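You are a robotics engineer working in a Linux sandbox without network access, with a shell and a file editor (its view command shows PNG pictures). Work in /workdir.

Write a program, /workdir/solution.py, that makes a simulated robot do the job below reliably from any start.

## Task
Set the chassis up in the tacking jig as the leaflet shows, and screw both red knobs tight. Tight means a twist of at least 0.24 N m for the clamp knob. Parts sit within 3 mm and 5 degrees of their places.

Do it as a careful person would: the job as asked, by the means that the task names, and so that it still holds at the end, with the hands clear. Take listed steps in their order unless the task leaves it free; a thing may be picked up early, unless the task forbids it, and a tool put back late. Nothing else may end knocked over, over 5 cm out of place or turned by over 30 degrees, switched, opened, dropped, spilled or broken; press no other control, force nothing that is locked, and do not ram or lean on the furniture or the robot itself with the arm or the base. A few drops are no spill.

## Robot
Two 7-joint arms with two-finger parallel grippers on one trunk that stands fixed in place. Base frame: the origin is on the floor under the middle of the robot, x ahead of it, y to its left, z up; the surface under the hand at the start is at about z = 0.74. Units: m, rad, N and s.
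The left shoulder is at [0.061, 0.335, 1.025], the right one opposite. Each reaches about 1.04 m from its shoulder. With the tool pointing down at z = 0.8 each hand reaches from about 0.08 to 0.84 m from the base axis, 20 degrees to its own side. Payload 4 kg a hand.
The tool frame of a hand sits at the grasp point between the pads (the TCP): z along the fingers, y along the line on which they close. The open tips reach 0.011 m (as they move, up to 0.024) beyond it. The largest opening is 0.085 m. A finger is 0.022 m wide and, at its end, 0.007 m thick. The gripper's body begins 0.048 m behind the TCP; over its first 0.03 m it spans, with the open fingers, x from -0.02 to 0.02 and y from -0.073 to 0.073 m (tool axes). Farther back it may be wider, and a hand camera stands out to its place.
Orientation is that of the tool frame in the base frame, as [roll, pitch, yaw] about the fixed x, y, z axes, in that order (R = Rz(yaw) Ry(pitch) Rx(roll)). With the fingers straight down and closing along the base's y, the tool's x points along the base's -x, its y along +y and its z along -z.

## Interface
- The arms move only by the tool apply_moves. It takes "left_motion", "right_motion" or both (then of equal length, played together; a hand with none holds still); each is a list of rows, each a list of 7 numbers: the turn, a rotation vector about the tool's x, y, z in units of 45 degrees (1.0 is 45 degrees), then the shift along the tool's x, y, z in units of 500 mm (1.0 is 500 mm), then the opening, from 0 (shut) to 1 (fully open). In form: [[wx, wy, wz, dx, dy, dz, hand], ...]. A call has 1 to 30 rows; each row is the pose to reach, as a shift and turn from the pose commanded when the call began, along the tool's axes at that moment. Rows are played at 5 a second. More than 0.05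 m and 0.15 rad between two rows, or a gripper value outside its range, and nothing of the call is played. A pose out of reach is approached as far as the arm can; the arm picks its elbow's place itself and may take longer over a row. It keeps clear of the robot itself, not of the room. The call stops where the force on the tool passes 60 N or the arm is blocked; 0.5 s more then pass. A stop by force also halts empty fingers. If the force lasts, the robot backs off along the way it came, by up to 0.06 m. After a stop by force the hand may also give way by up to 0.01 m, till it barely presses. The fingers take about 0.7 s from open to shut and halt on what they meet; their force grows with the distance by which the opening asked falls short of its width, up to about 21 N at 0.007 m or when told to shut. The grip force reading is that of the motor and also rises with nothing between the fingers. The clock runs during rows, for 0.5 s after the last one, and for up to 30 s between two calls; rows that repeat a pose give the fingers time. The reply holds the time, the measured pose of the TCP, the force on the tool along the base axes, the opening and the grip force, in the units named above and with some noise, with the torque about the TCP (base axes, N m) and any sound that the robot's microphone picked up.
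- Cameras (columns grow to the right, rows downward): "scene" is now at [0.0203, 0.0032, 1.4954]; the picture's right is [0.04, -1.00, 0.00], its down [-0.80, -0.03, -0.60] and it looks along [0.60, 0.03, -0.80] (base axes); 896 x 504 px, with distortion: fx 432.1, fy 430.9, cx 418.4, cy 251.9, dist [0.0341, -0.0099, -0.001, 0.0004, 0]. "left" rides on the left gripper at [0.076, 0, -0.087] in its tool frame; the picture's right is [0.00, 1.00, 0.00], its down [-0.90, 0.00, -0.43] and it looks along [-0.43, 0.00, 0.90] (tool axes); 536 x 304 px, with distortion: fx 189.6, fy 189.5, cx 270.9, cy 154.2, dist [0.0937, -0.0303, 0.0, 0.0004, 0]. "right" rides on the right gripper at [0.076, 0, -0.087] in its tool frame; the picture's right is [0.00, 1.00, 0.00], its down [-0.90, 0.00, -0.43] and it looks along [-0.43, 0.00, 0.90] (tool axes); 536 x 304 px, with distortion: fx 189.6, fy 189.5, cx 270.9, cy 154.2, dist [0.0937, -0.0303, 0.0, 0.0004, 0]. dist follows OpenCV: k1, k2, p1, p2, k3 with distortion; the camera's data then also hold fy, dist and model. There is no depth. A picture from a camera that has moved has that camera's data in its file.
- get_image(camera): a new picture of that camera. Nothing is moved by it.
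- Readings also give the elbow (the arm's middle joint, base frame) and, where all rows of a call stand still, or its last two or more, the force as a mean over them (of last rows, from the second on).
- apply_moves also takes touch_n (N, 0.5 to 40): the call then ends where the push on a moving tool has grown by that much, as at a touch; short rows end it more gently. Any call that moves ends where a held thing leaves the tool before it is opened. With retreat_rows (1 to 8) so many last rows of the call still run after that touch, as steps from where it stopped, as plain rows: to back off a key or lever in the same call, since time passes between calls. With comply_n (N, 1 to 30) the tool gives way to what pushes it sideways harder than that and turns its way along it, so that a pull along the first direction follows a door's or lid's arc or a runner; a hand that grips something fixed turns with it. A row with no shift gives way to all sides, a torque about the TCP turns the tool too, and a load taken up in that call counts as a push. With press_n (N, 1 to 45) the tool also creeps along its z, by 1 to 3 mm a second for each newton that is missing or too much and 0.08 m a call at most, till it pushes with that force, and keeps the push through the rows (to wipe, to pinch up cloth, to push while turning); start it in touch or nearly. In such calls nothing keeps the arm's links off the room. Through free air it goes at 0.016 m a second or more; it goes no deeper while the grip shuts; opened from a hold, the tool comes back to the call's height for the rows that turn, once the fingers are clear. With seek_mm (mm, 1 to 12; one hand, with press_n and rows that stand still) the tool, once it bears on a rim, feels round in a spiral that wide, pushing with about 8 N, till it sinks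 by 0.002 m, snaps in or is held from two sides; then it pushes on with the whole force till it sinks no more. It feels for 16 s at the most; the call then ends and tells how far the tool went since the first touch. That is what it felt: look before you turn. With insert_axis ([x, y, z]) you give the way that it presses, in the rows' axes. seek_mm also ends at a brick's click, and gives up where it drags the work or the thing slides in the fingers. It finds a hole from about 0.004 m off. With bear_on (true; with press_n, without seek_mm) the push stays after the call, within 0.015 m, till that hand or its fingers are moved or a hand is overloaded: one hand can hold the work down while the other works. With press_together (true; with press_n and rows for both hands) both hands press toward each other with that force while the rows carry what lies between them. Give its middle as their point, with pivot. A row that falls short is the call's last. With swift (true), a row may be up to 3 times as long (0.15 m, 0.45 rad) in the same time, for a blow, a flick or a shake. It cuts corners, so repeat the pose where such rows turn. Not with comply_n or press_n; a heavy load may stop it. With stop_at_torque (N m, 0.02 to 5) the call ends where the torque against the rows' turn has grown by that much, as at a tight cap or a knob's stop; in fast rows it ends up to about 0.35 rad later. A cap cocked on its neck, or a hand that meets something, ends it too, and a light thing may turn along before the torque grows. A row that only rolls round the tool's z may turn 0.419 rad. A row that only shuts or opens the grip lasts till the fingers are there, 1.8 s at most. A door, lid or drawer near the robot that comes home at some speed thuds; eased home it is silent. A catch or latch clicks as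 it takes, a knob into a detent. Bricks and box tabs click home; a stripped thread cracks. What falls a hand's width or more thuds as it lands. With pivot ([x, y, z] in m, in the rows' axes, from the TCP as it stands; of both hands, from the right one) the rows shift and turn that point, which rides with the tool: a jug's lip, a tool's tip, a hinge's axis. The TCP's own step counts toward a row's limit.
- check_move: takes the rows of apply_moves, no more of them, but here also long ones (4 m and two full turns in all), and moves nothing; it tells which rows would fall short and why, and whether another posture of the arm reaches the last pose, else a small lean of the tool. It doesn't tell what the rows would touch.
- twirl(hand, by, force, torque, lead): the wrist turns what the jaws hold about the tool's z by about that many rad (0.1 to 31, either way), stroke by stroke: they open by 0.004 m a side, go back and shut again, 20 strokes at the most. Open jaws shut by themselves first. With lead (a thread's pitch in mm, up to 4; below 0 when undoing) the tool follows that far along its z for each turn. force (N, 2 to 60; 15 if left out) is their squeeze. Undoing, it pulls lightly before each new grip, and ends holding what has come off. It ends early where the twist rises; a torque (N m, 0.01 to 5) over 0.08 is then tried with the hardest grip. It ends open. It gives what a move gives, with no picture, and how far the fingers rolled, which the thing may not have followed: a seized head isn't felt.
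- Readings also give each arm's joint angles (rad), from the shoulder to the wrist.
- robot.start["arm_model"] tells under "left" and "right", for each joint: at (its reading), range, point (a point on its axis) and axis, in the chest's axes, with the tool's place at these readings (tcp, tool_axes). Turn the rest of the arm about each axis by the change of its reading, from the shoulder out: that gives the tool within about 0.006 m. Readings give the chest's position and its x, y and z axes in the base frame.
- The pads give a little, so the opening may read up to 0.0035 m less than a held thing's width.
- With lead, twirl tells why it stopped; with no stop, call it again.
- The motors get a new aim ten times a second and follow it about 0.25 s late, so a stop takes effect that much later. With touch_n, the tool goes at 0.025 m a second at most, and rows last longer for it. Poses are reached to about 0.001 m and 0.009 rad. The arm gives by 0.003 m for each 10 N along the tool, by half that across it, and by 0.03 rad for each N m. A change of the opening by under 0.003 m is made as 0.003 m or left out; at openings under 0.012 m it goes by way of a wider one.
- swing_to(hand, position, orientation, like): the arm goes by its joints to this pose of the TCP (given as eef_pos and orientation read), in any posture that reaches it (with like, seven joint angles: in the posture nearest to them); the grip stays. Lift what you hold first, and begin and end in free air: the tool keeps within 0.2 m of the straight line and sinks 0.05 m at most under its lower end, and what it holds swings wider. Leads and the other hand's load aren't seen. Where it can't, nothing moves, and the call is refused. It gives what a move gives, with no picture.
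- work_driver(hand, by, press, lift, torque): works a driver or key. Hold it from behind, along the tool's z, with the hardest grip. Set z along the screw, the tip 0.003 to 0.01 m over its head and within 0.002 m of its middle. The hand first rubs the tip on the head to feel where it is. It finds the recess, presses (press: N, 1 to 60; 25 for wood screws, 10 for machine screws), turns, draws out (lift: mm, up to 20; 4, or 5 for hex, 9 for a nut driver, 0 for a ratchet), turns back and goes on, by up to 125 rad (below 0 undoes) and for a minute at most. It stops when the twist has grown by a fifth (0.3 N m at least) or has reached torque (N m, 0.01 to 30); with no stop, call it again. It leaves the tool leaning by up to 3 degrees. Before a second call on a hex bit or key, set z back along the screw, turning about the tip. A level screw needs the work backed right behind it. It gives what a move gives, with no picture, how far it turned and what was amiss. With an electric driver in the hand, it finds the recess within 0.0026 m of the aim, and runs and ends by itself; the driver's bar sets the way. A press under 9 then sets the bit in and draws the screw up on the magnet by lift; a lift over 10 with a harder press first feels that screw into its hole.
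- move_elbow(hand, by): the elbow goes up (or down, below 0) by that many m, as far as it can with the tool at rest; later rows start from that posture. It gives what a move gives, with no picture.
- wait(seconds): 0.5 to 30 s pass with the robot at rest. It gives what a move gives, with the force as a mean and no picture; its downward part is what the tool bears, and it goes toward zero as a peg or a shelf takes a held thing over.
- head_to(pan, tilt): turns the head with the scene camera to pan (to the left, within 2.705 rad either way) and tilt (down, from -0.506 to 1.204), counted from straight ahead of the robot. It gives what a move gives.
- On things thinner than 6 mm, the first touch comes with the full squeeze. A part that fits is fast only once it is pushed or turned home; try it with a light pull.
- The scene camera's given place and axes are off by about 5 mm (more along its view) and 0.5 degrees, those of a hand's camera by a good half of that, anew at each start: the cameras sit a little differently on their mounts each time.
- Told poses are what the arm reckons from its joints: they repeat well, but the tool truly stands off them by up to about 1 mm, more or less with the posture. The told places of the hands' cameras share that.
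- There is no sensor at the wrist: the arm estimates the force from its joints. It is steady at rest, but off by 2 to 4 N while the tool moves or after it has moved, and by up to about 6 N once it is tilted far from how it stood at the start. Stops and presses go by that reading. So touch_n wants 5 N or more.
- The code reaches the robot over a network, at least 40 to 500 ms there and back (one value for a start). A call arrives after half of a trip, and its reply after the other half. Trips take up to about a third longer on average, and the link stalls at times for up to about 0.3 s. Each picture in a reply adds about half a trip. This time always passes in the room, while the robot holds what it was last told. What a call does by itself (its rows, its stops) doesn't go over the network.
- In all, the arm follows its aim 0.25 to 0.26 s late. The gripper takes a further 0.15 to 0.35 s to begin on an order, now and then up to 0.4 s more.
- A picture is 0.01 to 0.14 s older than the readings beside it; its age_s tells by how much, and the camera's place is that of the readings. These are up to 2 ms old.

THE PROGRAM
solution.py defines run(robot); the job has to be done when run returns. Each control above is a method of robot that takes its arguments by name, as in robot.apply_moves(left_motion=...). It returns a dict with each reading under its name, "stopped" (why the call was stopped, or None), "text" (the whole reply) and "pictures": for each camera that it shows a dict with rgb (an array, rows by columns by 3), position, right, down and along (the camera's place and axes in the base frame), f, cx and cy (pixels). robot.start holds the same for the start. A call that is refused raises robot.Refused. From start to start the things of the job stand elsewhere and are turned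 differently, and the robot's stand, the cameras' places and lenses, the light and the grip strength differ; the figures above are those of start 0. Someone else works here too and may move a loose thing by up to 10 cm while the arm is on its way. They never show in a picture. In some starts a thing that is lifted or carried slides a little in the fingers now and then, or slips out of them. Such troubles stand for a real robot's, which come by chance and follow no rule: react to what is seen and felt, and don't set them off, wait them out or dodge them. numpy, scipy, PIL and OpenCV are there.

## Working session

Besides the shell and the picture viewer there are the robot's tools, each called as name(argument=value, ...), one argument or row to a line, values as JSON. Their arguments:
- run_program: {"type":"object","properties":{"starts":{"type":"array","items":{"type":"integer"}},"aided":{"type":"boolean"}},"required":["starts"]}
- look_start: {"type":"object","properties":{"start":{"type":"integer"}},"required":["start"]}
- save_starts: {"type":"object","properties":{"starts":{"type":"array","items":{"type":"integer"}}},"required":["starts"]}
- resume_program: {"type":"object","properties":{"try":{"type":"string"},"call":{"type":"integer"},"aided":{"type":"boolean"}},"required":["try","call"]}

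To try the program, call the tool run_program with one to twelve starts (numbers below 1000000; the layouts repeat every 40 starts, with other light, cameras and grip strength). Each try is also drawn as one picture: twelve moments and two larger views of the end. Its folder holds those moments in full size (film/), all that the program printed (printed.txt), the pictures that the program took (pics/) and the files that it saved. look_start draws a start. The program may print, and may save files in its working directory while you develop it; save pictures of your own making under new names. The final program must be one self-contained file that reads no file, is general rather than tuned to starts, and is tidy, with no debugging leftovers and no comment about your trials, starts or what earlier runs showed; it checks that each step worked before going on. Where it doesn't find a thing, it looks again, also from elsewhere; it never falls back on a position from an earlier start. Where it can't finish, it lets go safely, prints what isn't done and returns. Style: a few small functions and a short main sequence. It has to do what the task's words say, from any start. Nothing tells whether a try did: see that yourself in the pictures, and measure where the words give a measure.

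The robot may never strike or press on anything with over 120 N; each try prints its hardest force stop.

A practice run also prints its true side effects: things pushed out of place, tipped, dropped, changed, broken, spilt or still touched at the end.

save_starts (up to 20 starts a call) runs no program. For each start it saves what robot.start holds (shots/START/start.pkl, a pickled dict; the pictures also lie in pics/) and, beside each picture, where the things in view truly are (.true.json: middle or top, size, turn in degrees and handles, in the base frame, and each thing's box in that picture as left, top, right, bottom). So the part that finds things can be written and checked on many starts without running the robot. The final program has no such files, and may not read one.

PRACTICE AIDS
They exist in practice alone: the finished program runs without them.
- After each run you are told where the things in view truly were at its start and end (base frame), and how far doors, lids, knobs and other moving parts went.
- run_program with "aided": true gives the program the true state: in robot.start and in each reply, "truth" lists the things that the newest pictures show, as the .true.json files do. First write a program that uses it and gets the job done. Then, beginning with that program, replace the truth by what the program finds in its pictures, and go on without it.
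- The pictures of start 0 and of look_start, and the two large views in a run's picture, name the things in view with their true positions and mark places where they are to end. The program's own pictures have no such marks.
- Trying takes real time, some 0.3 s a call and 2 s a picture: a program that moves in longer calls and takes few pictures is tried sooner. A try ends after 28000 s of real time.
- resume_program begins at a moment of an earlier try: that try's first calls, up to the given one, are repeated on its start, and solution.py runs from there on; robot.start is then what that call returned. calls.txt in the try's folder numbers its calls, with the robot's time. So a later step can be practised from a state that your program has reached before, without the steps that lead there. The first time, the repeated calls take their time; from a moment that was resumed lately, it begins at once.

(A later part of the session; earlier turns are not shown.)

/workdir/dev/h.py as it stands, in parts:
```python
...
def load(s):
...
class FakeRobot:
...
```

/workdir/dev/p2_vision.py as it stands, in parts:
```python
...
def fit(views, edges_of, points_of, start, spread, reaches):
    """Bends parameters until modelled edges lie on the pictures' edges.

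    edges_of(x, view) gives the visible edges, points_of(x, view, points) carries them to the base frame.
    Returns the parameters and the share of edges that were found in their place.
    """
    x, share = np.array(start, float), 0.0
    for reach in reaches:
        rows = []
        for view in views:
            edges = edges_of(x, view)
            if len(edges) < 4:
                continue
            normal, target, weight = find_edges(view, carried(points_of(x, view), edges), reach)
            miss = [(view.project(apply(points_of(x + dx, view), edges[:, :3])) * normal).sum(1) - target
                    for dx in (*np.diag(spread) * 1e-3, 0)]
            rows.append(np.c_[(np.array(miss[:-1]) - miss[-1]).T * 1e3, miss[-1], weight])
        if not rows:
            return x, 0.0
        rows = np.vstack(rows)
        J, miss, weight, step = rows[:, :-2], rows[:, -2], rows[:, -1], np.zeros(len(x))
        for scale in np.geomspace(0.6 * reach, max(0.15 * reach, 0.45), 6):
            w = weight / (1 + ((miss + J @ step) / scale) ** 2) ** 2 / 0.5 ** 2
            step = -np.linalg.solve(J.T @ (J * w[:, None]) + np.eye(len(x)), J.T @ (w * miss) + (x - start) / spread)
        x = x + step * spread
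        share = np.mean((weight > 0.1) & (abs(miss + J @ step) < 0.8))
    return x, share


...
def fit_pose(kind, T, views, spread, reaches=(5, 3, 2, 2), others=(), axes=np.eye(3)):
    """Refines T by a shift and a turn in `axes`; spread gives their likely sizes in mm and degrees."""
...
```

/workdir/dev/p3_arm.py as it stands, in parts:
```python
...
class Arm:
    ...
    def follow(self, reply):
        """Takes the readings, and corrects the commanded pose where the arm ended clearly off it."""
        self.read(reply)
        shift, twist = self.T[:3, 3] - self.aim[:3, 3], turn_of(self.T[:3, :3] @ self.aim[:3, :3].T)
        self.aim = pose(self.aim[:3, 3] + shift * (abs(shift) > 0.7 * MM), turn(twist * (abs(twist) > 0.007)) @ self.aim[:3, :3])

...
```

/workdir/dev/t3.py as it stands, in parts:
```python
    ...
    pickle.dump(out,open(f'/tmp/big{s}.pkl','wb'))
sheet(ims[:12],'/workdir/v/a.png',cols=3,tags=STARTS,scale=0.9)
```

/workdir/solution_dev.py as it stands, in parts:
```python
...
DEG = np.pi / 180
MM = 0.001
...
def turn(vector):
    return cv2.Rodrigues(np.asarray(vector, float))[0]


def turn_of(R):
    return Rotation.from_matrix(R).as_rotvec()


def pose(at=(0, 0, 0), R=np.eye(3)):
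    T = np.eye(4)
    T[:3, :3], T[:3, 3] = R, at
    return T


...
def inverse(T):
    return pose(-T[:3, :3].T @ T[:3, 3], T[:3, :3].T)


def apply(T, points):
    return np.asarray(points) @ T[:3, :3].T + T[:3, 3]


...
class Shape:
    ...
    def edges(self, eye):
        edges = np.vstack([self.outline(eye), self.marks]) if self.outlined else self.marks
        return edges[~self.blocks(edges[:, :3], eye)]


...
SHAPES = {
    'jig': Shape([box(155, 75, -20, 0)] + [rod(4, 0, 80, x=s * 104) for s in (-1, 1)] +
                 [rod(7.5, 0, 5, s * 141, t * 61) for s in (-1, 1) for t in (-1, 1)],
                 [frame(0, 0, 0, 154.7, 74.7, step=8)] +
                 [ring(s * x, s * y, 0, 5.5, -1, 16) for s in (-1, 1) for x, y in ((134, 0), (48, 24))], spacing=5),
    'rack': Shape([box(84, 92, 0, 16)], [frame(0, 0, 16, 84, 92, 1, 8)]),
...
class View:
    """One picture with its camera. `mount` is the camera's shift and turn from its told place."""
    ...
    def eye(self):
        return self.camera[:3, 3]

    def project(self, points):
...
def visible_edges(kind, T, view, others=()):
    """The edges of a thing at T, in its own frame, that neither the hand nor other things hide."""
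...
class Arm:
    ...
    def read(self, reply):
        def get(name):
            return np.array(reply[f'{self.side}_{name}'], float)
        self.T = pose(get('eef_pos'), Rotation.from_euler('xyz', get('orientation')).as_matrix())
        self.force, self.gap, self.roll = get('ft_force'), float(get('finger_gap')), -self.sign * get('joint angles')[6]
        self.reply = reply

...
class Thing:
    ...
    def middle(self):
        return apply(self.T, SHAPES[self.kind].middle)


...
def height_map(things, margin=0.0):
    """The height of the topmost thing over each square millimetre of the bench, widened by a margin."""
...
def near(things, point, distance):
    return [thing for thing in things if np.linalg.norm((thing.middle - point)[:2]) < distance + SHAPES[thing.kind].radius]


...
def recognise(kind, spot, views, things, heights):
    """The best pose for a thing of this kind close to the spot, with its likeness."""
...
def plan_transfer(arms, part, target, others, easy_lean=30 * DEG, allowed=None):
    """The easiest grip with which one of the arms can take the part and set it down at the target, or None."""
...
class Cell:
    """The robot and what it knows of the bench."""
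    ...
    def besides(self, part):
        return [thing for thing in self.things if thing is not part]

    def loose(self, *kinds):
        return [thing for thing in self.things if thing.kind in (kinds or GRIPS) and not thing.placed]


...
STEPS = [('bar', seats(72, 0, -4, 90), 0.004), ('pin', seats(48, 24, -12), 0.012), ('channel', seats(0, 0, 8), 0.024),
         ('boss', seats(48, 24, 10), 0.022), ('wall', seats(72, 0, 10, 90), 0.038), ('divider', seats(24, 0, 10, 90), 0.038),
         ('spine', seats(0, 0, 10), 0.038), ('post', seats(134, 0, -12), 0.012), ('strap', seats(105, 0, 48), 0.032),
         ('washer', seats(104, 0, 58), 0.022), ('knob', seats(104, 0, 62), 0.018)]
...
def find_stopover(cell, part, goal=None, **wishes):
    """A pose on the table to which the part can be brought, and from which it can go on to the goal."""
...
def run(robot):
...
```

```bash
cd /workdir/runs; for s in 1 2 3 4; do echo == $s; cut -c1-420 012_start$s/log.txt; done
```

```text
== 1
[5] cal left [620.91  48.77 759.47] -90.0827 0.9726 [-0.62  1.66  2.24 -2.8  -4.26 -7.85]
[10] cal right [620.63  49.62 759.3 ] -90.0165 0.9973 [ 0.13  2.72 -0.53 -3.6   1.44  0.36]
[26] large leaflet 0.48 [0.82 0.01] -90
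[26] large bin 0.59 [ 0.92 -0.52] -93
[26] large rack 0.63 [0.63 0.37] 4
[26] large block 0.69 [ 0.73 -0.25] -90
[26] large channel 0.63 [0.44 0.05] 97
[26] plate wall 0.92
[26] plate wall 0.92
[26] plate divider 0.52
[26] plate divider 0.78
[26] plate spine 0.65
[26] small bar [(np.float64(0.9), array([ 0.54, -0.42,  0.75]), 0), (np.float64(0.88), array([ 0.88, -0.29,  0.75]), 0), (np.float64(0.36), array([0.61, 0.4 , 0.76]), 2)]
[26] small strap [(np.float64(0.9), array([ 0.36, -0.16,  0.74]), 0), (np.float64(0.9), array([ 0.74, -0.47,  0.75]), 0)]
[26] small knob [(np.float64(0.91), array([ 0.47, -0.13,  0.75]), 0), (np.float64(0.9), array([ 0.45, -0.33,  0.75]), 0)]
[26] small boss [(np.float64(0.78), array([ 0.64, -0.2 ,  0.75]), 0), (np.float64(0.76), array([0.64, 0.03, 0.77]), 0), (np.float64(0.36), array([0.55, 0.06, 0.75]), 90), (np.float64(0.35), array([0.55, 0.01, 0.75]), 90)]
[26] small post [(np.float64(0.79), array([0.76, 0.04, 0.77]), 0), (np.float64(0.71), array([ 0.61, -0.32,  0.77]), 0)]
[26] small pin [(np.float64(0.75), array([ 0.57, -0.16,  0.76]), 0), (np.float64(0.69), array([ 0.74, -0.02,  0.76]), 0), (np.float64(0.41), array([0.39, 0.01, 0.75]), 90), (np.float64(0.4), array([ 0.39, -0.02,  0.75]), 90)]
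[26] small washer [(np.float64(0.71), array([ 0.7 , -0.33,  0.77]), 0), (np.float64(0.7), array([ 0.7 , -0.28,  0.77]), 0), (np.float64(0.48), array([ 0.57, -0.16,  0.76]), 0), (np.float64(0.43), array([ 0.74, -0.02,  0.76]), 0)]
[28] again boss 0.82 [ 0.24 -0.31 -0.95] tilt 0 2
[28] PLAN boss left 0.15 lean [0. 0.] head -30 -45 [ 0.    0.   27.15] to [ 0.33 -0.01  0.74] 162.4
[28] down [-0.27  0.49 -0.3 ] None
[28] gap 0.016 [-0.4  0.8  0. ]
[29] hold 0.9 [-0.79 -0.09  0.16] [-0.09 -2.46 -0.  ] 0.016
[29] lower [ 0.49  0.06 -1.1 ] [ 0.01  0.22 -0.05] [-2.3  1.2  0.5] None
[31] again bar 0.92 [-0.33  0.03 -0.64] tilt 0 2
[31] PLAN bar right 1.27 lean [15. 15.] head 7 45 [-18.38  -0.    29.31] to [0.44 0.24 0.74] 199.4
[31] down [ 0.11 -1.39 -0.92] None
[31] gap 0.016 [1.6 0.2 2. ]
[32] hold 0.95 [-1.15  1.48  1.64] [ 0.06 -2.25 -0.03] 0.016
[32] lower [ 0.9   1.11 -0.85] [ 0.03 -0.03 -0.06] [ 0.7  0.7 -1.5] None
[34] again bar 0.9 [ 0.19 -0.92 -1.32] tilt 0 2
[34] PLAN bar left 1.65 lean [0. 0.] head 45 0 [36.   -0.   30.15] to [0.62 0.12 0.76] 238.4
[34] down [ 0.75  0.35 -0.13] None
[34] gap 0.016 [ 0.4 -0.1 -1.1]
[35] hold 0.92 [-0.14  1.33  0.04] [ 0.08 -1.92 -0.1 ] 0.016
[35] jig 0.83 [ 0.15 -0.83 -0.05] -0.0316
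[36] hold 0.87 [-0.28  0.14  0.04] [-0.03 -0.53  0.39] 0.016
[36] jig 0.86 [-0.01 -0.77  0.05] 0.0022
[36] lower [-0.82 -0.23  1.42] [0.15 0.21 0.08] [ 0.7  0.9 -0.2] stopped in row 3 (left hand): the force 
[38] seat bar 0.88 [ 0.92 -1.52  1.05] [-6.47 -3.26 -0.27]
[40] again bar 0.9 [-0.02  0.94 -0.76] tilt 0 2
[40] PLAN bar right 1.69 lean [0. 0.] head -92 0 [-36.     0.    30.15] to [ 0.62 -0.02  0.76] 280.7
[40] down [ 0.07 -0.5   0.22] None
[40] gap 0.016 [ 1.2 -1.6  0.3]
[41] hold 0.96 [-0.99  0.61  0.15] [ 0.01 -1.01 -0.65] 0.016
[41] jig 0.85 [-0.7   0.52  0.15] 0.0858
[42] hold 0.92 [-0.07  0.26  0.14] [ 0.01 -0.86  0.23] 0.016
[42] jig 0.87 [-0.6   0.48  0.18] 0.1049
[42] lower [-0.1  -0.05  0.72] [ 0.14 -0.07  0.21] [-0.2 -0.8  2.4] None
[42] drive right [ 0.58 -0.07  0.85] [ 0.58 -0.07  0.86] [0.044, 0.984, -0.922, 1.3, 0.815, 1.211, -1.007] time: 306.4
left_eef_pos: [0.3351, 0.5214, 0.9995]
left_orientation: [3.14, 0.003, -0.002]
left_ft_force: [-0.8, 0.8, -2.0]
left_wrist_torque: [-0.08, -0.07, 0.0]
left_finger_gap: 0.0277
left_grasp_force: 0.1
left_joint angles: [-1.131, 0.164, -0.597, 1.869, 0.101, 1.141, 0.497]
left_elbow: [0.0821,
[42] END 393
== 2
[5] cal left [670.57  -0.6  759.5 ] -89.9595 0.9904 [ 3.92  0.37  0.12 -1.7   2.59  1.27]
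[10] cal right [669.65  -0.12 759.31] -90.1942 0.9786 [ 0.49 -0.55  0.69  2.36 -5.49  2.75]
[26] large leaflet 0.54 [0.87 0.04] -94
[26] large bin 0.64 [ 0.97 -0.57] -93
[26] large rack 0.58 [0.69 0.32] 17
[26] large block 0.7 [ 0.77 -0.3 ] -90
[26] large channel 0.53 [0.44 0.14] 168
[26] plate wall 0.93
[26] plate wall 0.97
[26] plate divider 0.97
[26] plate divider 0.95
[26] plate spine 0.66
[26] small bar [(np.float64(0.87), array([0.79, 0.  , 0.75]), 0), (np.float64(0.83), array([ 0.48, -0.01,  0.75]), 0), (np.float64(0.36), array([0.68, 0.26, 0.76]), 43), (np.float64(0.33), array([0.67, 0.28, 0.75]), 9)]
[26] small strap [(np.float64(0.91), array([ 0.64, -0.42,  0.74]), 0), (np.float64(0.9), array([ 0.63, -0.27,  0.74]), 0)]
[26] small knob [(np.float64(0.9), array([ 0.48, -0.2 ,  0.75]), 0), (np.float64(0.89), array([ 0.87, -0.32,  0.75]), 0)]
[26] small boss [(np.float64(0.74), array([ 0.56, -0.3 ,  0.75]), 0), (np.float64(0.7), array([ 0.68, -0.24,  0.75]), 0)]
[26] small post [(np.float64(0.78), array([ 0.81, -0.08,  0.77]), 0), (np.float64(0.68), array([ 0.82, -0.16,  0.77]), 0)]
[26] small pin [(np.float64(0.72), array([ 0.54, -0.15,  0.76]), 0), (np.float64(0.68), array([ 0.81, -0.44,  0.76]), 0), (np.float64(0.37), array([0.67, 0.11, 0.78]), 0), (np.float64(0.37), array([0.52, 0.18, 0.76]), 10)]
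[26] small washer [(np.float64(0.65), array([ 0.75, -0.38,  0.77]), 0), (np.float64(0.65), array([ 0.75, -0.33,  0.77]), 0), (np.float64(0.39), array([ 0.81, -0.45,  0.76]), 26), (np.float64(0.37), array([ 0.54, -0.15,  0.76]), 0)]
[28] again bar 0.82 [-0.67  0.28 -1.28] tilt 0 2
[28] END 236
== 3
[5] cal left [620.34  50.47 759.56] -90.2076 0.9783 [ 5.46 -0.25 -3.59 -2.75 -2.91  2.31]
[10] cal right [619.46  49.55 759.56] -90.4349 0.9713 [ 4.14  1.3  -0.8  -0.62  1.48  0.72]
[26] large leaflet 0.44 [0.83 0.03] -90
[26] large bin 0.67 [ 0.92 -0.52] -93
[26] large rack 0.64 [0.74 0.37] 6
[26] large block 0.68 [ 0.69 -0.25] -86
[26] large channel 0.65 [0.54 0.37] 43
[26] plate wall 0.8
[26] plate wall 0.84
[26] plate divider 0.57
[26] plate divider 0.61
[26] plate spine 0.52
[26] small bar [(np.float64(0.89), array([ 0.45, -0.08,  0.74]), 0), (np.float64(0.89), array([ 0.57, -0.27,  0.74]), 0)]
[26] small strap [(np.float64(0.87), array([ 0.36, -0.35,  0.74]), 0), (np.float64(0.87), array([ 0.35, -0.23,  0.74]), 0)]
[26] small knob [(np.float64(0.88), array([ 0.43, -0.18,  0.75]), 0), (np.float64(0.85), array([ 0.92, -0.24,  0.75]), 0)]
[26] small boss [(np.float64(0.75), array([ 0.51, -0.2 ,  0.75]), 0), (np.float64(0.67), array([ 0.7 , -0.4 ,  0.75]), 0), (np.float64(0.49), array([ 0.67, -0.35,  0.75]), 86), (np.float64(0.37), array([ 0.69, -0.34,  0.75]), 88)]
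[26] small post [(np.float64(0.75), array([ 0.73, -0.03,  0.77]), 0), (np.float64(0.66), array([ 0.77, -0.18,  0.77]), 0)]
[26] small pin [(np.float64(0.68), array([ 0.41, -0.23,  0.76]), 0), (np.float64(0.66), array([ 0.54, -0.42,  0.76]), 0), (np.float64(0.35), array([0.62, 0.16, 0.78]), 0), (np.float64(0.31), array([ 0.62, -0.06,  0.78]), 0)]
[26] small washer [(np.float64(0.68), array([ 0.67, -0.33,  0.77]), 0), (np.float64(0.66), array([ 0.67, -0.27,  0.77]), 0), (np.float64(0.41), array([ 0.41, -0.23,  0.76]), 0), (np.float64(0.35), array([ 0.54, -0.42,  0.76]), 0)]
[28] again bar 0.88 [-0.97 -0.86  0.17] tilt 0 2
[28] PLAN bar right 1.63 lean [0. 0.] head 17 0 [-36.     0.    30.15] to [0.62 0.12 0.76] 155.0
[28] down [-0.86  0.3  -0.24] None
[28] gap 0.0159 [ 0.9  1.4 -0.1]
[29] hold 0.96 [0.12 0.06 1.58] [-0.   -3.55  0.46] 0.0159
[29] jig 0.89 [-0.75 -0.95  0.66] -0.1628
[30] hold 0.95 [-0.71  0.24  0.72] [-0.03  0.2  -0.09] 0.0159
[30] jig 0.84 [-0.72 -0.9   0.68] -0.153
[30] lower [-0.04  0.5  -0.22] [ 0.33 -0.11  0.24] [0.4 1.5 0.7] None
[32] seat bar 0.96 [-0.94 -0.97 -1.72] [-5.96 -0.27 -0.18]
[34] again bar 0.9 [-0.14 -0.86  0.51] tilt 2 2
[34] PLAN bar right 1.63 lean [-0.59  0.  ] head 48 0 [36.   -0.   30.15] to [ 0.62 -0.02  0.76] 188.7
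[34] down [-0.53 -0.08  0.03] None
[34] gap 0.0159 [ 0.8  1.5 -2.4]
[35] hold 0.92 [-1.92 -0.05 -0.06] [-0.02 -0.72 -0.04] 0.0159
[35] jig 0.84 [-0.46 -0.32 -0.27] -0.0937
[36] hold 0.92 [-0.62 -0.06  0.09] [-0.   -0.79 -0.06] 0.0159
[36] jig 0.87 [-0.43 -0.33 -0.19] -0.0899
[36] lower [0.14 0.3  1.26] [0.01 0.04 0.09] [ 0.4 -0.1  2.4] None
[38] seat bar 0.94 [ 1.8  -1.3   0.97] [-6.17 -2.95 -0.82]
[38] drive right [ 0.39 -0.3   0.85] [ 0.38 -0.29  0.86] [-0.572, 0.527, -0.892, 2.136, 0.607, 0.756, -0.454] time: 219.0
left_eef_pos: [0.3298, 0.5206, 1.0]
left_orientation: [-3.138, -0.002, 0.002]
left_ft_force: [0.8, 0.1, 1.1]
left_wrist_torque: [0.11, 0.06, -0.19]
left_finger_gap: 0.0853
left_grasp_force: 0.1
left_joint angles: [-1.417, 0.202, -0.937, 1.881, 0.182, 1.143, 0.414]
left_elbow: [0.064, 0.4
[38] END 302
== 4
[5] cal left [618.63  51.22 759.92] -89.9922 0.9837 [ 1.09 -1.17  2.74  1.94  5.97 -1.97]
[10] cal right [618.27  50.55 759.95] -89.8979 0.9933 [2.51 0.7  3.63 2.31 1.96 1.73]
[26] large leaflet 0.44 [0.81 0.01] -90
[26] large bin 0.62 [ 0.92 -0.52] -93
[26] large rack 0.66 [0.7  0.34] 6
[26] large block 0.7 [ 0.72 -0.25] -90
[26] large channel 0.64 [0.49 0.33] 116
[26] plate wall 0.78
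[26] plate wall 0.74
[26] plate divider 0.57
[26] plate divider 0.6
[26] plate spine 0.64
[26] small bar [(np.float64(0.88), array([ 0.49, -0.1 ,  0.75]), 0), (np.float64(0.84), array([ 0.46, -0.  ,  0.75]), 0), (np.float64(0.39), array([0.68, 0.28, 0.77]), 26)]
[26] small strap [(np.float64(0.92), array([ 0.59, -0.37,  0.75]), 0), (np.float64(0.9), array([ 0.51, -0.21,  0.75]), 0)]
[26] small knob [(np.float64(0.9), array([ 0.57, -0.13,  0.75]), 0), (np.float64(0.89), array([ 0.83, -0.28,  0.75]), 0)]
[26] small boss [(np.float64(0.77), array([ 0.61, -0.24,  0.75]), 0), (np.float64(0.66), array([ 0.66, -0.25,  0.75]), 0)]
[26] small post [(np.float64(0.8), array([ 0.59, -0.19,  0.77]), 0), (np.float64(0.74), array([ 0.83, -0.34,  0.77]), 0)]
[26] small pin [(np.float64(0.71), array([ 0.53, -0.29,  0.76]), 0), (np.float64(0.69), array([0.76, 0.01, 0.76]), 0), (np.float64(0.41), array([ 0.56, -0.1 ,  0.75]), 92), (np.float64(0.33), array([ 0.62, -0.06,  0.78]), 0)]
[26] small washer [(np.float64(0.71), array([ 0.7 , -0.33,  0.77]), 0), (np.float64(0.7), array([ 0.7 , -0.28,  0.77]), 0), (np.float64(0.39), array([ 0.52, -0.29,  0.76]), 0), (np.float64(0.33), array([0.75, 0.01, 0.74]), 0)]
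[28] again bar 0.82 [-0.17 -0.38  0.28] tilt 0 2
[28] PLAN bar left 1.64 lean [-0.  0.] head 10 0 [36.    0.   30.15] to [0.62 0.12 0.76] 152.2
[28] down [-0.55  0.23 -0.77] None
[28] gap 0.016 [0.9 1.3 1.1]
[29] hold 0.97 [-1.4   0.07 -0.04] [-0.05 -1.29 -0.08] 0.016
[29] jig 0.89 [ 0.04 -0.27  0.17] -0.0101
[30] hold 0.89 [-0.28 -0.16  0.38] [-0.03 -1.46  0.2 ] 0.016
[30] jig 0.88 [ 0.13 -0.43  0.16] -0.013
[30] lower [-0.35 -0.16  0.73] [ 0.12  0.42 -0.12] [-0.8  1.1  1.6] None
[32] seat bar 0.84 [ 1.21 -1.62  1.68] [-7.84 -2.72 -0.39]
[34] again bar 0.9 [ 0.24  1.04 -0.12] tilt 0 2
[34] PLAN bar left 1.63 lean [0. 0.] head -80 0 [-36.     0.    30.15] to [ 0.62 -0.02  0.76] 182.9
[34] down [-0.87  0.03 -0.69] None
[34] gap 0.016 [1.1 0.8 2.2]
[35] hold 0.95 [-1.27 -0.27  0.14] [-0.05 -1.52  0.22] 0.016
[35] jig 0.82 [ 0.52 -0.25  0.38] -0.0297
[36] hold 0.96 [-0.75 -0.38  0.56] [-0.04 -0.08  0.38] 0.016
[36] jig 0.86 [ 0.47 -0.22  0.46] -0.04
[36] lower [0.77 0.13 0.3 ] [ 0.1  -0.01 -0.33] [ 0.3  1.2 -0.4] None
[38] seat bar 0.79 [ 2.46 -1.6   3.01] [-8.99 -1.81  0.15]
[40] again pin 0.63 [ 0.04  0.31 -0.28] tilt 0 2
[40] PLAN pin left 1.18 lean [7.5 7.5] head -30 90 [-6.25  3.61 38.93] to [0.59 0.1  0.75] 212.7
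[40] END 310
```

```bash
cd /workdir/dev; cat show.py; cat > lk.py <<'E'
from h import *
def looks(run):
    L,K,jig=pickle.load(open(glob.glob(f'/workdir/runs/{run}/looks.pkl')[0],'rb'))
    V=[]
    for l in L:
        t=l['told']; v=View(dict(right=t[:3,0],down=t[:3,1],along=t[:3,2],position=t[:3,3],f=l['focal'][0],fy=l['focal'][1],cx=l['centre'][0],cy=l['centre'][1],dist=l['dist'],rgb=l['rgb']),l['mount'],l['tool'],l['gap']); v.info=l; V.append(v)
    return V,K,jig
def things_of(v):
    o=[]
    for k,T,p in v.info['things']:
        t=Thing(k,T); t.placed=p; o.append(t)
    return o
def crop(v,P,size=420,margin=14,dots=True):
    u=v.project(P); c=(u.min(0)+u.max(0))/2; h=max((u.max(0)-u.min(0)).max()/2+margin,20); s=size/(2*h)
    M=np.array([[s,0,size/2-s*c[0]],[0,s,size/2-s*c[1]]]); im=cv2.warpAffine(v.rgb.astype(np.uint8),M,(size,size),flags=cv2.INTER_CUBIC)
    if dots:
        for p in u@M[:,:2].T+M[:,2]: cv2.circle(im,(int(p[0]*16),int(p[1]*16)),14,(255,0,255),-1,cv2.LINE_AA,4)
    return im
def grid(ims,n,path):
    h=max(i.shape[0] for i in ims); w=max(i.shape[1] for i in ims); rows=(len(ims)+n-1)//n
    o=np.zeros((rows*h,n*w,3),np.uint8)
    for k,i in enumerate(ims): o[k//n*h:k//n*h+i.shape[0],k%n*w:k%n*w+i.shape[1]]=i
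    cv2.imwrite(path,o[...,::-1])
def label(im,t):
    im=np.ascontiguousarray(im); cv2.putText(im,t,(4,16),0,0.5,(0,0,0),3); cv2.putText(im,t,(4,16),0,0.5,(255,255,0),1); return im
if __name__=='__main__':
    # lk.py run kept|raw idx...   (indices as in the log, 1-based)
    V,K,jig=looks(sys.argv[1]); ids=[int(a) for a in sys.argv[3:]]; ims=[]
    if sys.argv[2]=='raw':
        ims=[label(cv2.resize(V[i-1].rgb.astype(np.uint8),None,fx=1.4,fy=1.4,interpolation=cv2.INTER_CUBIC),str(i)) for i in ids]; grid(ims,2,'/workdir/v/a.png')
    else:
        for i,kind,T,tag in K:
            if i+1 in ids: ims.append(label(crop(V[i],apply(T,visible_edges(kind,T,V[i])[:,:3]),380),f'{i+1} {kind} {tag}'))
        grid(ims,4,'/workdir/v/a.png')
E
python lk.py 012_start4 kept 29 30 32 35 36 38; cp ../v/a.png ../v/b.png; python lk.py 012_start4 raw 29 30 31 32
```

```text
import sys,pickle,numpy as np,cv2
from PIL import Image,ImageDraw
def sheet(ims,out,cols=3,scale=1,tags=None):
    ims=[Image.fromarray(np.ascontiguousarray(i)) for i in ims]
    ims=[i.resize((int(i.width*scale),int(i.height*scale)),Image.LANCZOS) for i in ims]
    w=max(i.width for i in ims);h=max(i.height for i in ims)
    W=Image.new('RGB',(w*cols,h*((len(ims)+cols-1)//cols)))
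    for k,i in enumerate(ims):
        ImageDraw.Draw(i).text((3,3),str(tags[k]) if tags else str(k),fill='yellow',font_size=16)
        W.paste(i,((k%cols)*w,(k//cols)*h))
    W.save(out)
```

View /workdir/v/b.png

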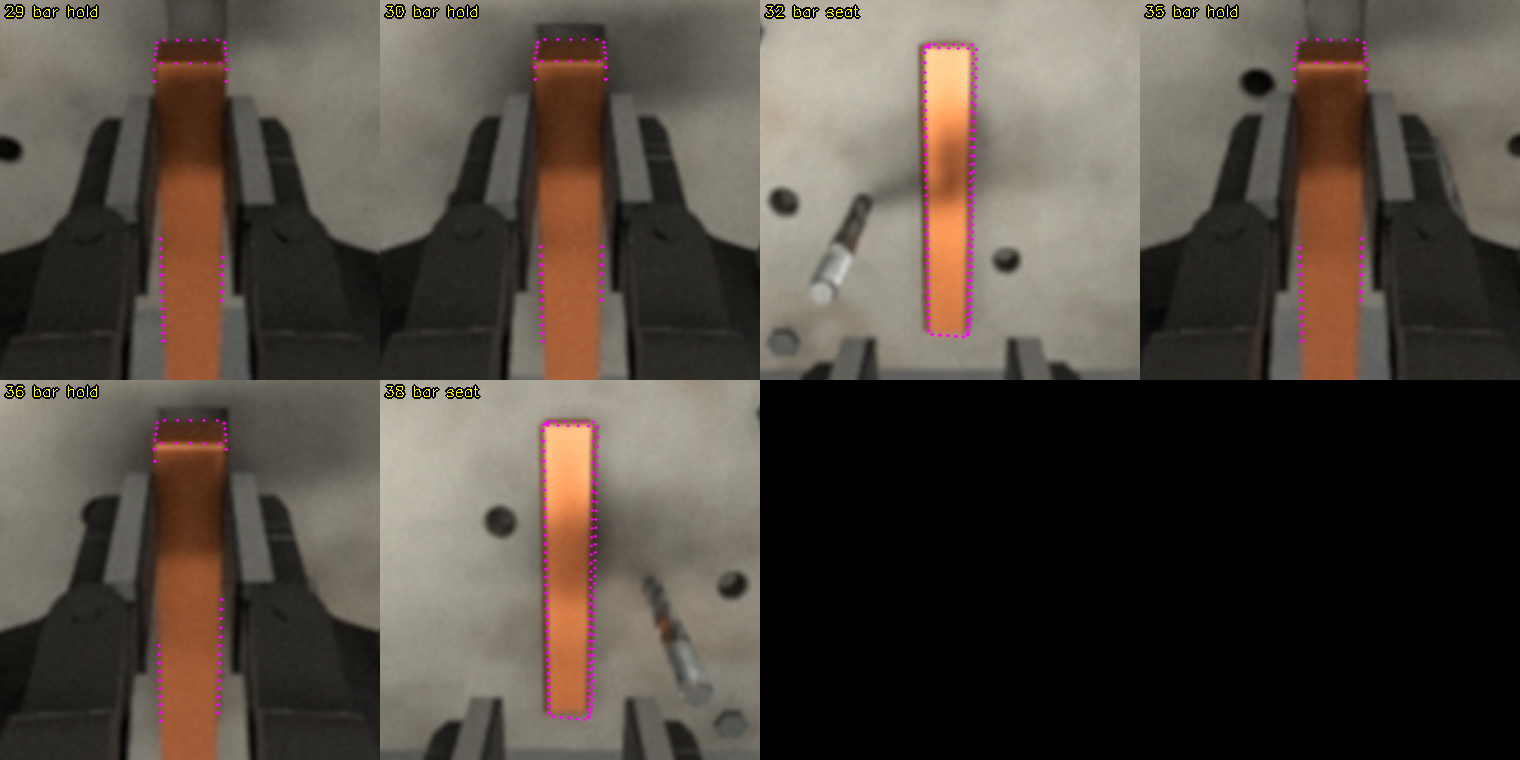

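View /workdir/v/a.png

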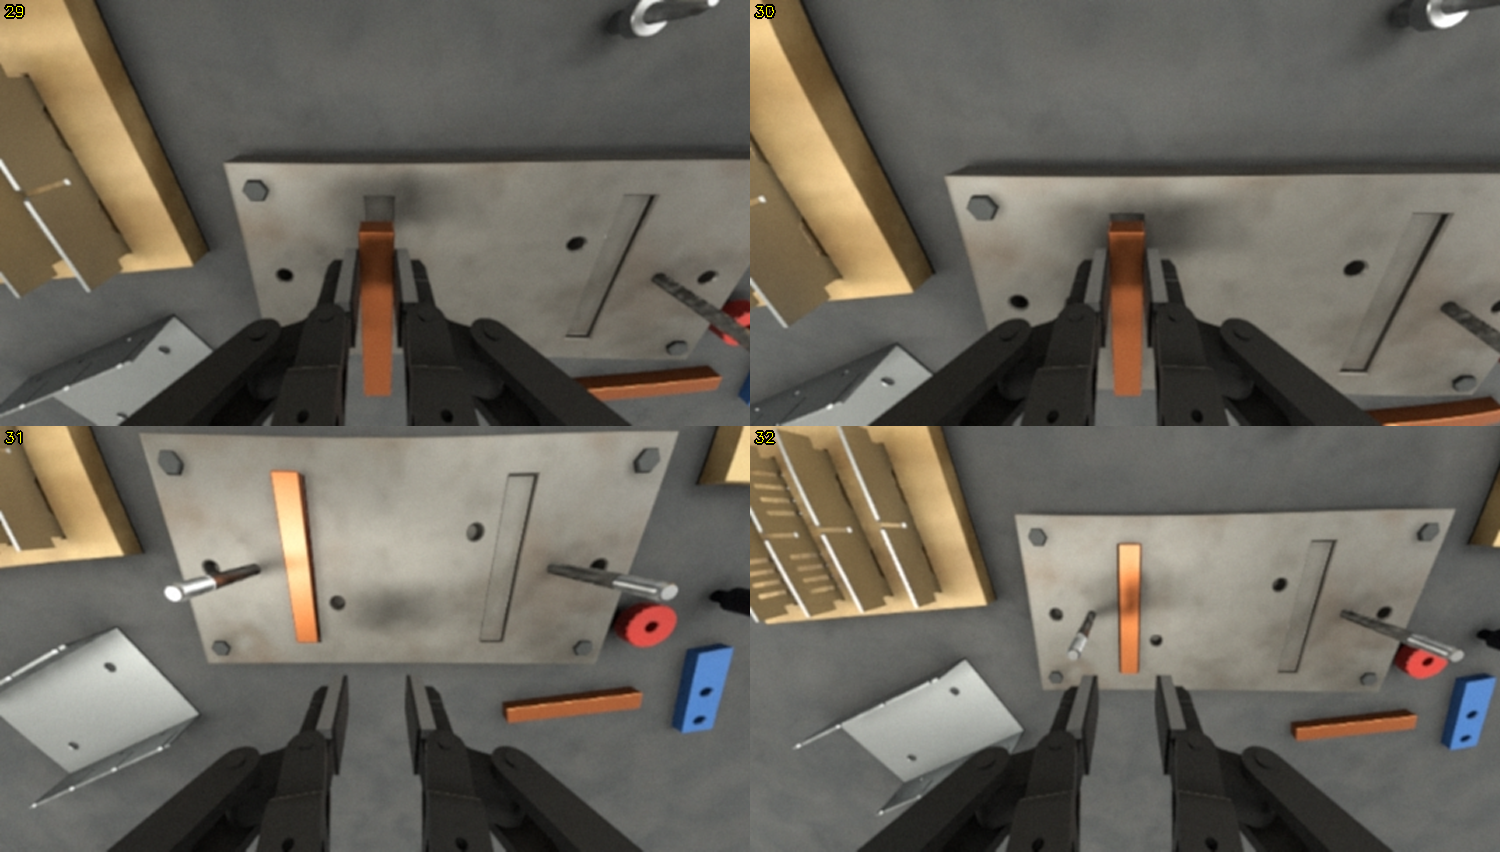

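```bash
cd /workdir/dev; tail -4 ../runs/012_start3/calls.txt | cut -c1-300; awk 'NR%8==1' ../runs/012_start3/calls.txt | cut -c1-100; python - <<'E'
from lk import *
V,K,j=looks('012_start3')
for i in (27,30,33,36,37):
    print(i,V[i].info['reply']['time'], np.abs(V[i].info['hold'][:3,:3]@V[i].info['hold'][:3,:3].T-np.eye(3)).max() if V[i].info['hold'] is not None else None)
print(json.load(open('/workdir/shots/1/pics/000_scene.true.json')))
E
```

```text
100 212.6 s get_image
101 214.7 s apply_moves
102 214.9 s get_image
103 219.0 s apply_moves
1 5.1 s apply_moves
9 23.0 s get_image
17 44.5 s apply_moves
25 56.5 s get_image
33 74.6 s get_image
41 85.7 s get_image
49 101.2 s apply_moves
57 112.4 s apply_moves
65 155.0 s apply_moves
73 168.3 s apply_moves
81 179.2 s apply_moves
89 195.4 s apply_moves
97 208.1 s apply_moves
27 155.0 None
30 176.6 2.3314683517128287e-15
33 188.7 2.3314683517128287e-15
36 212.3 2.220446049250313e-16
37 214.7 2.220446049250313e-16
{'time_s': 0.0, 'things': [{'name': 'chassis channel', 'centre': [0.438, 0.05, 0.76], 'size': [0.16, 0.1, 0.04], 'yaw': -83.0, 'tilt': 0, 'foot_top_z': [0.74, 0.78], 'box': [338, 274, 425, 339]}, {'name': 'spine plate', 'centre': [0.691, 0.373, 0.767], 'size': [0.156, 0.002, 0.038], 'yaw': -86.0, 'tilt': 0, 'foot_top_z': [0.748, 0.786], 'box': [202, 208, 275, 224]}, {'name': 'vented end wall', 'centre': [0.603, 0.424, 0.767], 'size': [0.108, 0.002, 0.038], 'yaw': 4.0, 'tilt': 0, 'foot_top_z': [0.748, 0.786], 'box': [202, 225, 215, 269]}, {'name': 'arched divider', 'centre': [0.609, 0.348, 0.767], 'size': [0.108, 0.002, 0.038], 'yaw': 4.0, 'tilt': 0, 'foot_top_z': [0.748, 0.786], 'box': [240, 221, 250, 265]}, {'name': 'arched divider', 'centre': [0.612, 0.31, 0.767], 'size': [0.108, 0.002, 0.038], 'yaw': 4.0, 'tilt':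 0, 'foot_top_z': [0.748, 0.786], 'box': [258, 219, 267, 263]}, {'name': 'vented end wall', 'centre': [0.606, 0.386, 0.767], 'size': [0.108, 0.002, 0.038], 'yaw': 4.0, 'tilt': 0, 'foot_top_z': [0.748, 0.786], 'box': [221, 223, 233, 267]}, {'name': 'copper backing bar', 'centre': [0.537, -0.417, 0.746], 'size': [0.016, 0.11, 0.012], 'yaw': -2.0, 'tilt': 0, 'foot_top_z': [0.74, 0.752], 'box': [565, 253, 618, 263]}, {'name': 'locating pin', 'centre': [0.742, -0.018, 0.762], 'size': [0.016, 0.016, 0.044], 'yaw': 33.0, 'tilt': 0, 'foot_top_z': [0.74, 0.784], 'box': [404, 189, 410, 204]}, {'name': 'weld boss', 'centre': [0.642, 0.035, 0.768], 'size': [0.016, 0.016, 0.016], 'yaw': -149.0, 'tilt': 0, 'foot_top_z': [0.76, 0.776], 'box': [383, 221, 390, 231]}, {'name': 'heel post', 'centre': [0.759, 0.043, 0.775], 'size': [0.018, 0.018, 0.069], 'yaw': -21.0, 'tilt': 0, 'foot_top_z': [0.74, 0.809], 'box': [377, 178, 386, 199]}, {'name': 'clamp strap', 'centre': [0.744, -0.471, 0.745], 'size': [0.082, 0.025, 0.01], 'yaw': 27.0, 'tilt': 0, 'foot_top_z': [0.74, 0.75], 'box': [571, 178, 602, 204]}, {'name': 'thick washer', 'centre': [0.699, -0.276, 0.768], 'size': [0.023, 0.023, 0.004], 'yaw': -90.0, 'tilt': 0, 'foot_top_z': [0.766, 0.77], 'box': [510, 198, 520, 205]}, {'name': 'copper backing bar', 'centre': [0.878, -0.287, 0.746], 'size': [0.016, 0.11, 0.012], 'yaw': 97.0, 'tilt': 0, 'foot_top_z': [0.74, 0.752], 'box': [495, 144, 514, 174]}, {'name': 'locating pin', 'centre': [0.572, -0.155, 0.762], 'size': [0.016, 0.016, 0.044], 'yaw': -5.0, 'tilt': 0, 'foot_top_z': [0.74, 0.784], 'box': [468, 240, 475, 254]}, {'name': 'weld boss', 'centre': [0.64, -0.202, 0.748], 'size': [0.016, 0.016, 0.016], 'yaw': -32.0, 'tilt': 0, 'foot_top_z': [0.74, 0.756], 'box': [484, 223, 491, 232]}, {'name':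 'heel post', 'centre': [0.607, -0.325, 0.775], 'size': [0.018, 0.018, 0.069], 'yaw': 6.0, 'tilt': 0, 'foot_top_z': [0.74, 0.809], 'box': [539, 217, 552, 239]}]}
```

```bash
cd /workdir/dev; cat >> lk.py <<'E'
def cell_at(run,i):
    V,K,jig=looks(run); s=int(run.split('start')[1])
    cell=Cell(FakeRobot(0,s%40) if False else FakeRobot(s%40)); cell.jig=jig; cell.things=things_of(V[i-1]); return cell,V
E
python - <<'E'
import re
s=open('/workdir/dev/lk.py').read()
i=s.index("if __name__"); j=s.index("def cell_at")
open('/workdir/dev/lk.py','w').write(s[:i]+s[j:]+s[i:j])
E
cat > t7.py <<'E'
from lk import *
cell,V=cell_at('012_start2',28)
part=cell.loose('bar')[0]; print(part.T)
goal=cell.jig@STEPS[0][1][0]
p=plan_transfer(cell.arms,part,goal,cell.besides(part)); print(p and (p.cost,p.arm.side,p.pick,p.place))
sc,T=recognise('bar',part.middle[:2],V[26:28],cell.besides(part),height_map(cell.besides(part))); print(sc,T)
part.T=T
p=plan_transfer(cell.arms,part,goal,cell.besides(part)); print(p and (p.cost,p.arm.side,p.pick,p.place))
print(find_stopover(cell,part,goal))
for t in near(cell.things,part.middle,0.1): print(t.kind,t.middle)
E
python t7.py
```

```text
[[ 0.494 -0.87  -0.     0.791]
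 [ 0.87   0.494  0.     0.002]
 [-0.    -0.     1.     0.74 ]
 [ 0.     0.     0.     1.   ]]
None
0.8241823725798426 [[ 0.491 -0.871 -0.     0.791]
 [ 0.871  0.491  0.     0.002]
 [-0.    -0.     1.     0.739]
 [ 0.     0.     0.     1.   ]]
None
(inf, None)
jig [ 0.67  -0.     0.799]
leaflet [0.869 0.039 0.872]
bar [0.791 0.002 0.745]
post [ 0.812 -0.082  0.774]
```

```bash
cd /workdir/dev; cat t5.py; python - <<'E'
import pickle,json,glob,numpy as np
j=pickle.load(open('jigs.pkl','rb')); print(type(j), len(j), j[0] if not isinstance(j,dict) else list(j.items())[0])
for s in range(40):
    th=[]
    for f in glob.glob(f'/workdir/shots/{s}/pics/*.true.json'):
        for t in json.load(open(f))['things']:
            if not any(u['name']==t['name'] and u['centre']==t['centre'] for u in th): th.append(t)
    o=[]
    for t in th:
        c=np.array(t['centre']); d=min(np.hypot(c[0]-.061,c[1]-y) for y in (.335,-.335))
        if d>0.76: o.append(f"{t['name'].split()[-1]}({c[0]:.2f},{c[1]:.2f} d{d:.2f} y{t['yaw']:.0f})")
    print(s,len(th),' '.join(o))
E
```

```text
from h import *
def goals(kind):
    f=lambda x,y,z,a=0:[flat(s*x*MM,s*y*MM,z*MM,a*DEG+(np.pi if s<0 else 0)) for s in (-1,1)]
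    return {'bar':f(72,0,-4,90),'pin':f(48,24,-12),'channel':f(0,0,8)[:1],'boss':f(48,24,10),'wall':f(72,0,10,90),'divider':f(24,0,10,90),'spine':f(0,0,10)[:1],'post':f(134,0,-12),'strap':f(105,0,48),'washer':f(104,0,61),'knob':f(104,0,62)}[kind]
for s in [int(a) for a in sys.argv[1:]]:
    things=[Thing(k,T) for k,T in pickle.load(open(f'/tmp/things{s}.pkl','rb'))]; jig=things[0].T
    r=FakeRobot(s); arms=[Arm(r,'left'),Arm(r,'right')]
    for t in things:
        if t.kind=='boss' and (abs(apply(inverse(jig),t.middle)[:2])<(.16,.08)).all(): t.T=flat(.35,-.05+.08*(t.T[1,3]>0.07),.74)
    for kind in ('bar','pin','channel','boss','wall','divider','spine','post','strap','washer','knob'):
        for g in goals(kind):
            part=max((t for t in things if t.kind==kind and not t.placed),key=lambda t:t.middle[1]); t0=time.time()
            p=plan_transfer(arms,part,jig@g,[t for t in things if t is not part])
            if p:
                H=inverse(part.T)@p.pick; tip=apply(H,Z*tip_length(GRIPS[kind][0]*MM))
                print(s,kind,p.arm.side,f'cost {p.cost:.2f} lean {np.arcsin(p.pick[2,0])/DEG:.0f} {np.arcsin(p.place[2,0])/DEG:.0f} head {yaw_of(p.pick)/DEG:.0f} {yaw_of(p.place)/DEG:.0f} tip',(tip*1000).round(1),p.opening,len(grips(kind)[1]),f'{time.time()-t0:.1f}s')
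            else: print(s,kind,'NONE',part.middle,f'{time.time()-t0:.1f}s')
            part.T=jig@g; part.placed=True
<class 'dict'> 40 (0, array([[-9.30678166e-04,  9.99999567e-01,  5.39829249e-08,
         6.15235159e-01],
       [-9.99999567e-01, -9.30678166e-04, -1.65645257e-07,
         5.12910264e-02],
       [-1.65594945e-07, -5.41370640e-08,  1.00000000e+00,
         7.59999999e-01],
       [ 0.00000000e+00,  0.00000000e+00,  0.00000000e+00,
         1.00000000e+00]]))
0 16 bar(0.91,-0.31 d0.85 y-176) post(0.79,-0.03 d0.79 y-7)
1 16 bar(0.88,-0.29 d0.82 y97)
2 16 bar(0.79,0.00 d0.80 y-29) post(0.81,-0.08 d0.79 y98) post(0.82,-0.16 d0.78 y-88)
3 16 
4 16 pin(0.76,0.01 d0.77 y32) post(0.83,-0.34 d0.77 y79)
5 16 bar(0.86,-0.30 d0.80 y-169) boss(0.83,-0.31 d0.77 y-77) pin(0.92,-0.18 d0.87 y-78)
6 16 plate(0.82,0.32 d0.76 y-88) pin(0.82,0.03 d0.82 y-6) strap(0.87,-0.31 d0.81 y91)
7 16 bar(0.94,-0.35 d0.88 y-141) pin(0.87,-0.31 d0.81 y-53)
8 16 plate(0.85,0.37 d0.79 y-93) pin(0.82,0.08 d0.80 y179) post(0.90,-0.36 d0.83 y102)
9 16 
10 16 post(0.92,-0.35 d0.86 y3)
11 16 pin(0.84,-0.17 d0.79 y-142)
12 16 plate(0.83,0.44 d0.78 y-90) pin(0.89,-0.16 d0.85 y73) pin(0.82,0.17 d0.78 y-156)
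13 16 pin(0.77,0.02 d0.77 y-37)
14 16 bar(0.97,-0.18 d0.93 y78) boss(0.81,0.18 d0.77 y136) boss(0.87,-0.17 d0.82 y-164)
15 16 
16 16 post(0.91,-0.35 d0.85 y57)
17 16 pin(0.90,-0.24 d0.84 y92)
18 16 
19 16 post(0.93,-0.14 d0.89 y53)
20 16 
21 16 boss(0.85,-0.33 d0.79 y-25) pin(0.80,-0.09 d0.78 y-39)
22 16 plate(0.83,0.45 d0.77 y-89) post(0.81,0.06 d0.80 y131)
23 16 pin(0.84,0.08 d0.82 y-35)
24 16 plate(0.84,0.34 d0.78 y-93) post(1.02,-0.31 d0.96 y38)
25 16 pin(0.90,-0.19 d0.85 y-167) post(0.81,-0.20 d0.76 y-160)
26 16 
27 16 bar(0.77,-0.01 d0.78 y-166) pin(0.85,-0.37 d0.79 y-38)
28 16 plate(0.83,0.31 d0.77 y-89) bar(0.81,-0.02 d0.81 y-148) post(0.86,-0.32 d0.80 y-86)
29 16 
30 16 bar(0.86,-0.39 d0.80 y68)
31 16 pin(0.86,-0.32 d0.80 y176) pin(0.77,0.00 d0.78 y177)
32 16 
33 16 plate(0.82,0.32 d0.76 y-96) post(0.82,-0.33 d0.76 y-3)
34 16 boss(0.84,-0.19 d0.79 y96) post(0.89,-0.29 d0.83 y-151)
35 16 post(0.83,-0.29 d0.77 y164)
36 16 pin(0.78,0.09 d0.76 y-131) post(0.93,-0.14 d0.89 y-105) pin(0.81,-0.14 d0.77 y48) post(0.88,-0.16 d0.83 y-104)
37 16 
38 16 bar(0.85,-0.28 d0.79 y159) boss(0.84,-0.32 d0.78 y-68)
39 16 pin(0.88,-0.40 d0.82 y33) post(0.90,-0.23 d0.85 y-168)
```

```bash
cd /workdir/dev; python - <<'E'
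import re
def sub(f,a,b,n=1):
    s=open(f).read(); assert s.count(a)>=1,(f,a); open(f,'w').write(s.replace(a,b) if n==0 else s.replace(a,b,n))
sub('p3_arm.py',"""        self.aim = pose(self.aim[:3, 3] + shift * (abs(shift) > 0.7 * MM), turn(twist * (abs(twist) > 0.007)) @ self.aim[:3, :3])""",
"""        self.aim = pose(self.T[:3, 3] - shift * (abs(shift) < 0.7 * MM), turn(-twist * (abs(twist) < 0.007)) @ self.T[:3, :3])""")
sub('p2_vision.py',"""            rows.append(np.c_[(np.array(miss[:-1]) - miss[-1]).T * 1e3, miss[-1], weight])""",
"""            swell = 0.4 * (edges[:, 9] >= 0)  # blur makes an outline look a little too wide or too narrow
            rows.append(np.c_[(np.array(miss[:-1]) - miss[-1]).T * 1e3, swell, miss[-1], weight])""")
sub('p2_vision.py',"rows[:, -1], np.zeros(len(x))","rows[:, -1], np.zeros(len(x) + 1)")
sub('p2_vision.py',"""np.eye(len(x)), J.T @ (w * miss) + (x - start) / spread)
        x = x + step * spread""","""np.eye(len(step)), J.T @ (w * miss) + [*(x - start) / spread, 0])
        x = x + step[:-1] * spread""")
E
cat > t8.py <<'E'
from lk import *
for run in ('012_start1','012_start3','012_start4'):
    V,K,jig=looks(run)
    for i,kind,T,tag in K:
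        v=V[i]
        if tag=='hold':
            H=v.info['hold']
            T,share=fit_pose(kind,v.tool@H,[v],(1.5,.7,.5,.5,2,.7),(6,4,3,2,2),axes=v.tool[:3,:3]); h=inverse(v.tool)@T
            print(run,i+1,kind,round(share,2),(apply(h,SHAPES[kind].middle)-apply(H,SHAPES[kind].middle))*1000,turn_of(h[:3,:3]@H[:3,:3].T)/DEG)
        else:
            seat=min((jig@s for s in STEPS[0][1]),key=lambda s:np.linalg.norm((s-T)[:3,3]))
            T,share=fit_pose(kind,seat,V[i-1:i+1],(2,2,2,3,3,3),(4,3,2,2),[Thing('jig',jig)])
            print('   seat',round(share,2),(Thing(kind,T).middle-Thing(kind,seat).middle)*1000,turn_of(T[:3,:3]@seat[:3,:3].T)/DEG)
E
python t8.py; python - <<'E'
import pickle,numpy as np
j=pickle.load(open('/workdir/dev/jigs.pkl','rb'))
print([(s,round(T[0,3],2),round(T[1,3],2)) for s,T in j.items()].__repr__().replace('np.float64',''))
E
```

```text
012_start1 29 boss 0.86 [-0.69  -0.062  0.02 ] [-0.106 -1.644 -0.003]
012_start1 32 bar 1.0 [-0.862  1.329  0.14 ] [ 0.009 -0.896  0.202]
012_start1 35 bar 0.92 [0.001 1.197 0.031] [ 0.065 -1.801  0.026]
012_start1 36 bar 0.94 [-0.052 -0.094  0.036] [-0.02  -0.29   0.498]
   seat 0.94 [ 1.097 -0.355  0.129] [ 1.772 -2.013  0.169]
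012_start1 41 bar 0.96 [-0.597  0.466  0.021] [-0.051 -0.726 -0.547]
012_start1 42 bar 0.96 [0.466 0.015 0.085] [ 0.002 -0.351  0.481]
012_start3 29 bar 0.94 [-0.053  0.149  0.226] [ 0.032 -2.348  0.405]
012_start3 30 bar 1.0 [-0.691  0.258 -0.061] [-0.019  0.638 -0.077]
   seat 0.96 [-0.811 -0.053 -2.249] [1.31  0.524 0.065]
012_start3 35 bar 0.92 [-1.827 -0.099 -0.084] [-0.007 -0.668  0.011]
012_start3 36 bar 0.9 [-0.181 -0.182  0.024] [-0.001 -0.359  0.112]
   seat 0.95 [ 2.149 -0.299  0.232] [ 1.268 -1.956 -0.389]
012_start4 29 bar 0.97 [-1.402  0.064 -0.056] [-0.053 -1.306 -0.067]
012_start4 30 bar 0.96 [ 0.037 -0.325  0.085] [-0.082 -1.637  0.284]
   seat 0.93 [ 1.567 -0.271  0.73 ] [ 1.634 -1.313  0.001]
012_start4 35 bar 1.0 [-1.253 -0.294 -0.038] [-0.054 -1.81   0.199]
012_start4 36 bar 0.99 [-0.488 -0.399  0.029] [-0.013 -0.561  0.269]
   seat 0.95 [ 3.117 -0.202  1.955] [ 1.589 -2.277  0.069]
[(0, (0.62), (0.05)), (1, (0.62), (0.05)), (2, (0.67), (-0.01)), (3, (0.62), (0.04)), (4, (0.61), (0.05)), (5, (0.62), (0.05)), (6, (0.67), (0.02)), (7, (0.62), (-0.05)), (8, (0.66), (0.05)), (9, (0.62), (0.1)), (10, (0.69), (0.01)), (11, (0.62), (0.05)), (12, (0.67), (0.15)), (13, (0.62), (0.05)), (14, (0.67), (0.1)), (15, (0.62), (0.05)), (16, (0.62), (-0.05)), (17, (0.62), (0.05)), (18, (0.62), (-0.05)), (19, (0.67), (0.1)), (20, (0.62), (0.0)), (21, (0.67), (-0.0)), (22, (0.72), (0.1)), (23, (0.67), (-0.01)), (24, (0.66), (-0.0)), (25, (0.62), (0.09)), (26, (0.62), (-0.05)), (27, (0.62), (0.05)), (28, (0.67), (-0.0)), (29, (0.62), (0.1)), (30, (0.62), (0.05)), (31, (0.61), (0.1)), (32, (0.62), (0.15)), (33, (0.62), (-0.0)), (34, (0.62), (0.1)), (35, (0.62), (0.1)), (36, (0.62), (0.15)), (37, (0.62), (0.05)), (38, (0.62), (0.05)), (39, (0.67), (-0.0))]
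```

```bash
cd /workdir/dev; sed -i 's/(1.5,.7,.5,.5,2,.7),(6,4,3,2,2)/(.7,1,0,0,0,.7),(4,3,2,2)/' t8.py; python t8.py | grep -v seat
```

```text
012_start1 29 boss 0.78 [-0.619 -0.091 -0.   ] [-0. -0. -0.]
012_start1 32 bar 1.0 [-0.923  1.322 -0.   ] [ 0.    -0.     0.202]
012_start1 35 bar 0.89 [0.481 1.187 0.   ] [ 0.    -0.     0.046]
012_start1 36 bar 0.93 [ 0.101 -0.085  0.   ] [-0.    -0.     0.464]
012_start1 41 bar 0.96 [-0.172  0.422  0.   ] [-0.    -0.    -0.495]
012_start1 42 bar 0.96 [ 0.708 -0.05   0.   ] [ 0.    -0.     0.562]
012_start3 29 bar 0.82 [-0.109  0.169  0.   ] [ 0.    -0.     0.484]
012_start3 30 bar 0.96 [-0.61   0.253  0.   ] [-0.     0.    -0.098]
012_start3 35 bar 0.88 [-1.304 -0.134 -0.   ] [-0.     0.     0.075]
012_start3 36 bar 0.9 [ 0.023 -0.201  0.   ] [ 0.    -0.     0.166]
012_start4 29 bar 0.88 [-0.408  0.025 -0.   ] [-0.     0.    -0.047]
012_start4 30 bar 0.94 [ 0.963 -0.304  0.   ] [-0.    -0.     0.357]
012_start4 35 bar 0.91 [-0.128 -0.303  0.   ] [-0.    -0.     0.311]
012_start4 36 bar 1.0 [-0.15  -0.393  0.   ] [ 0.    -0.     0.312]
```

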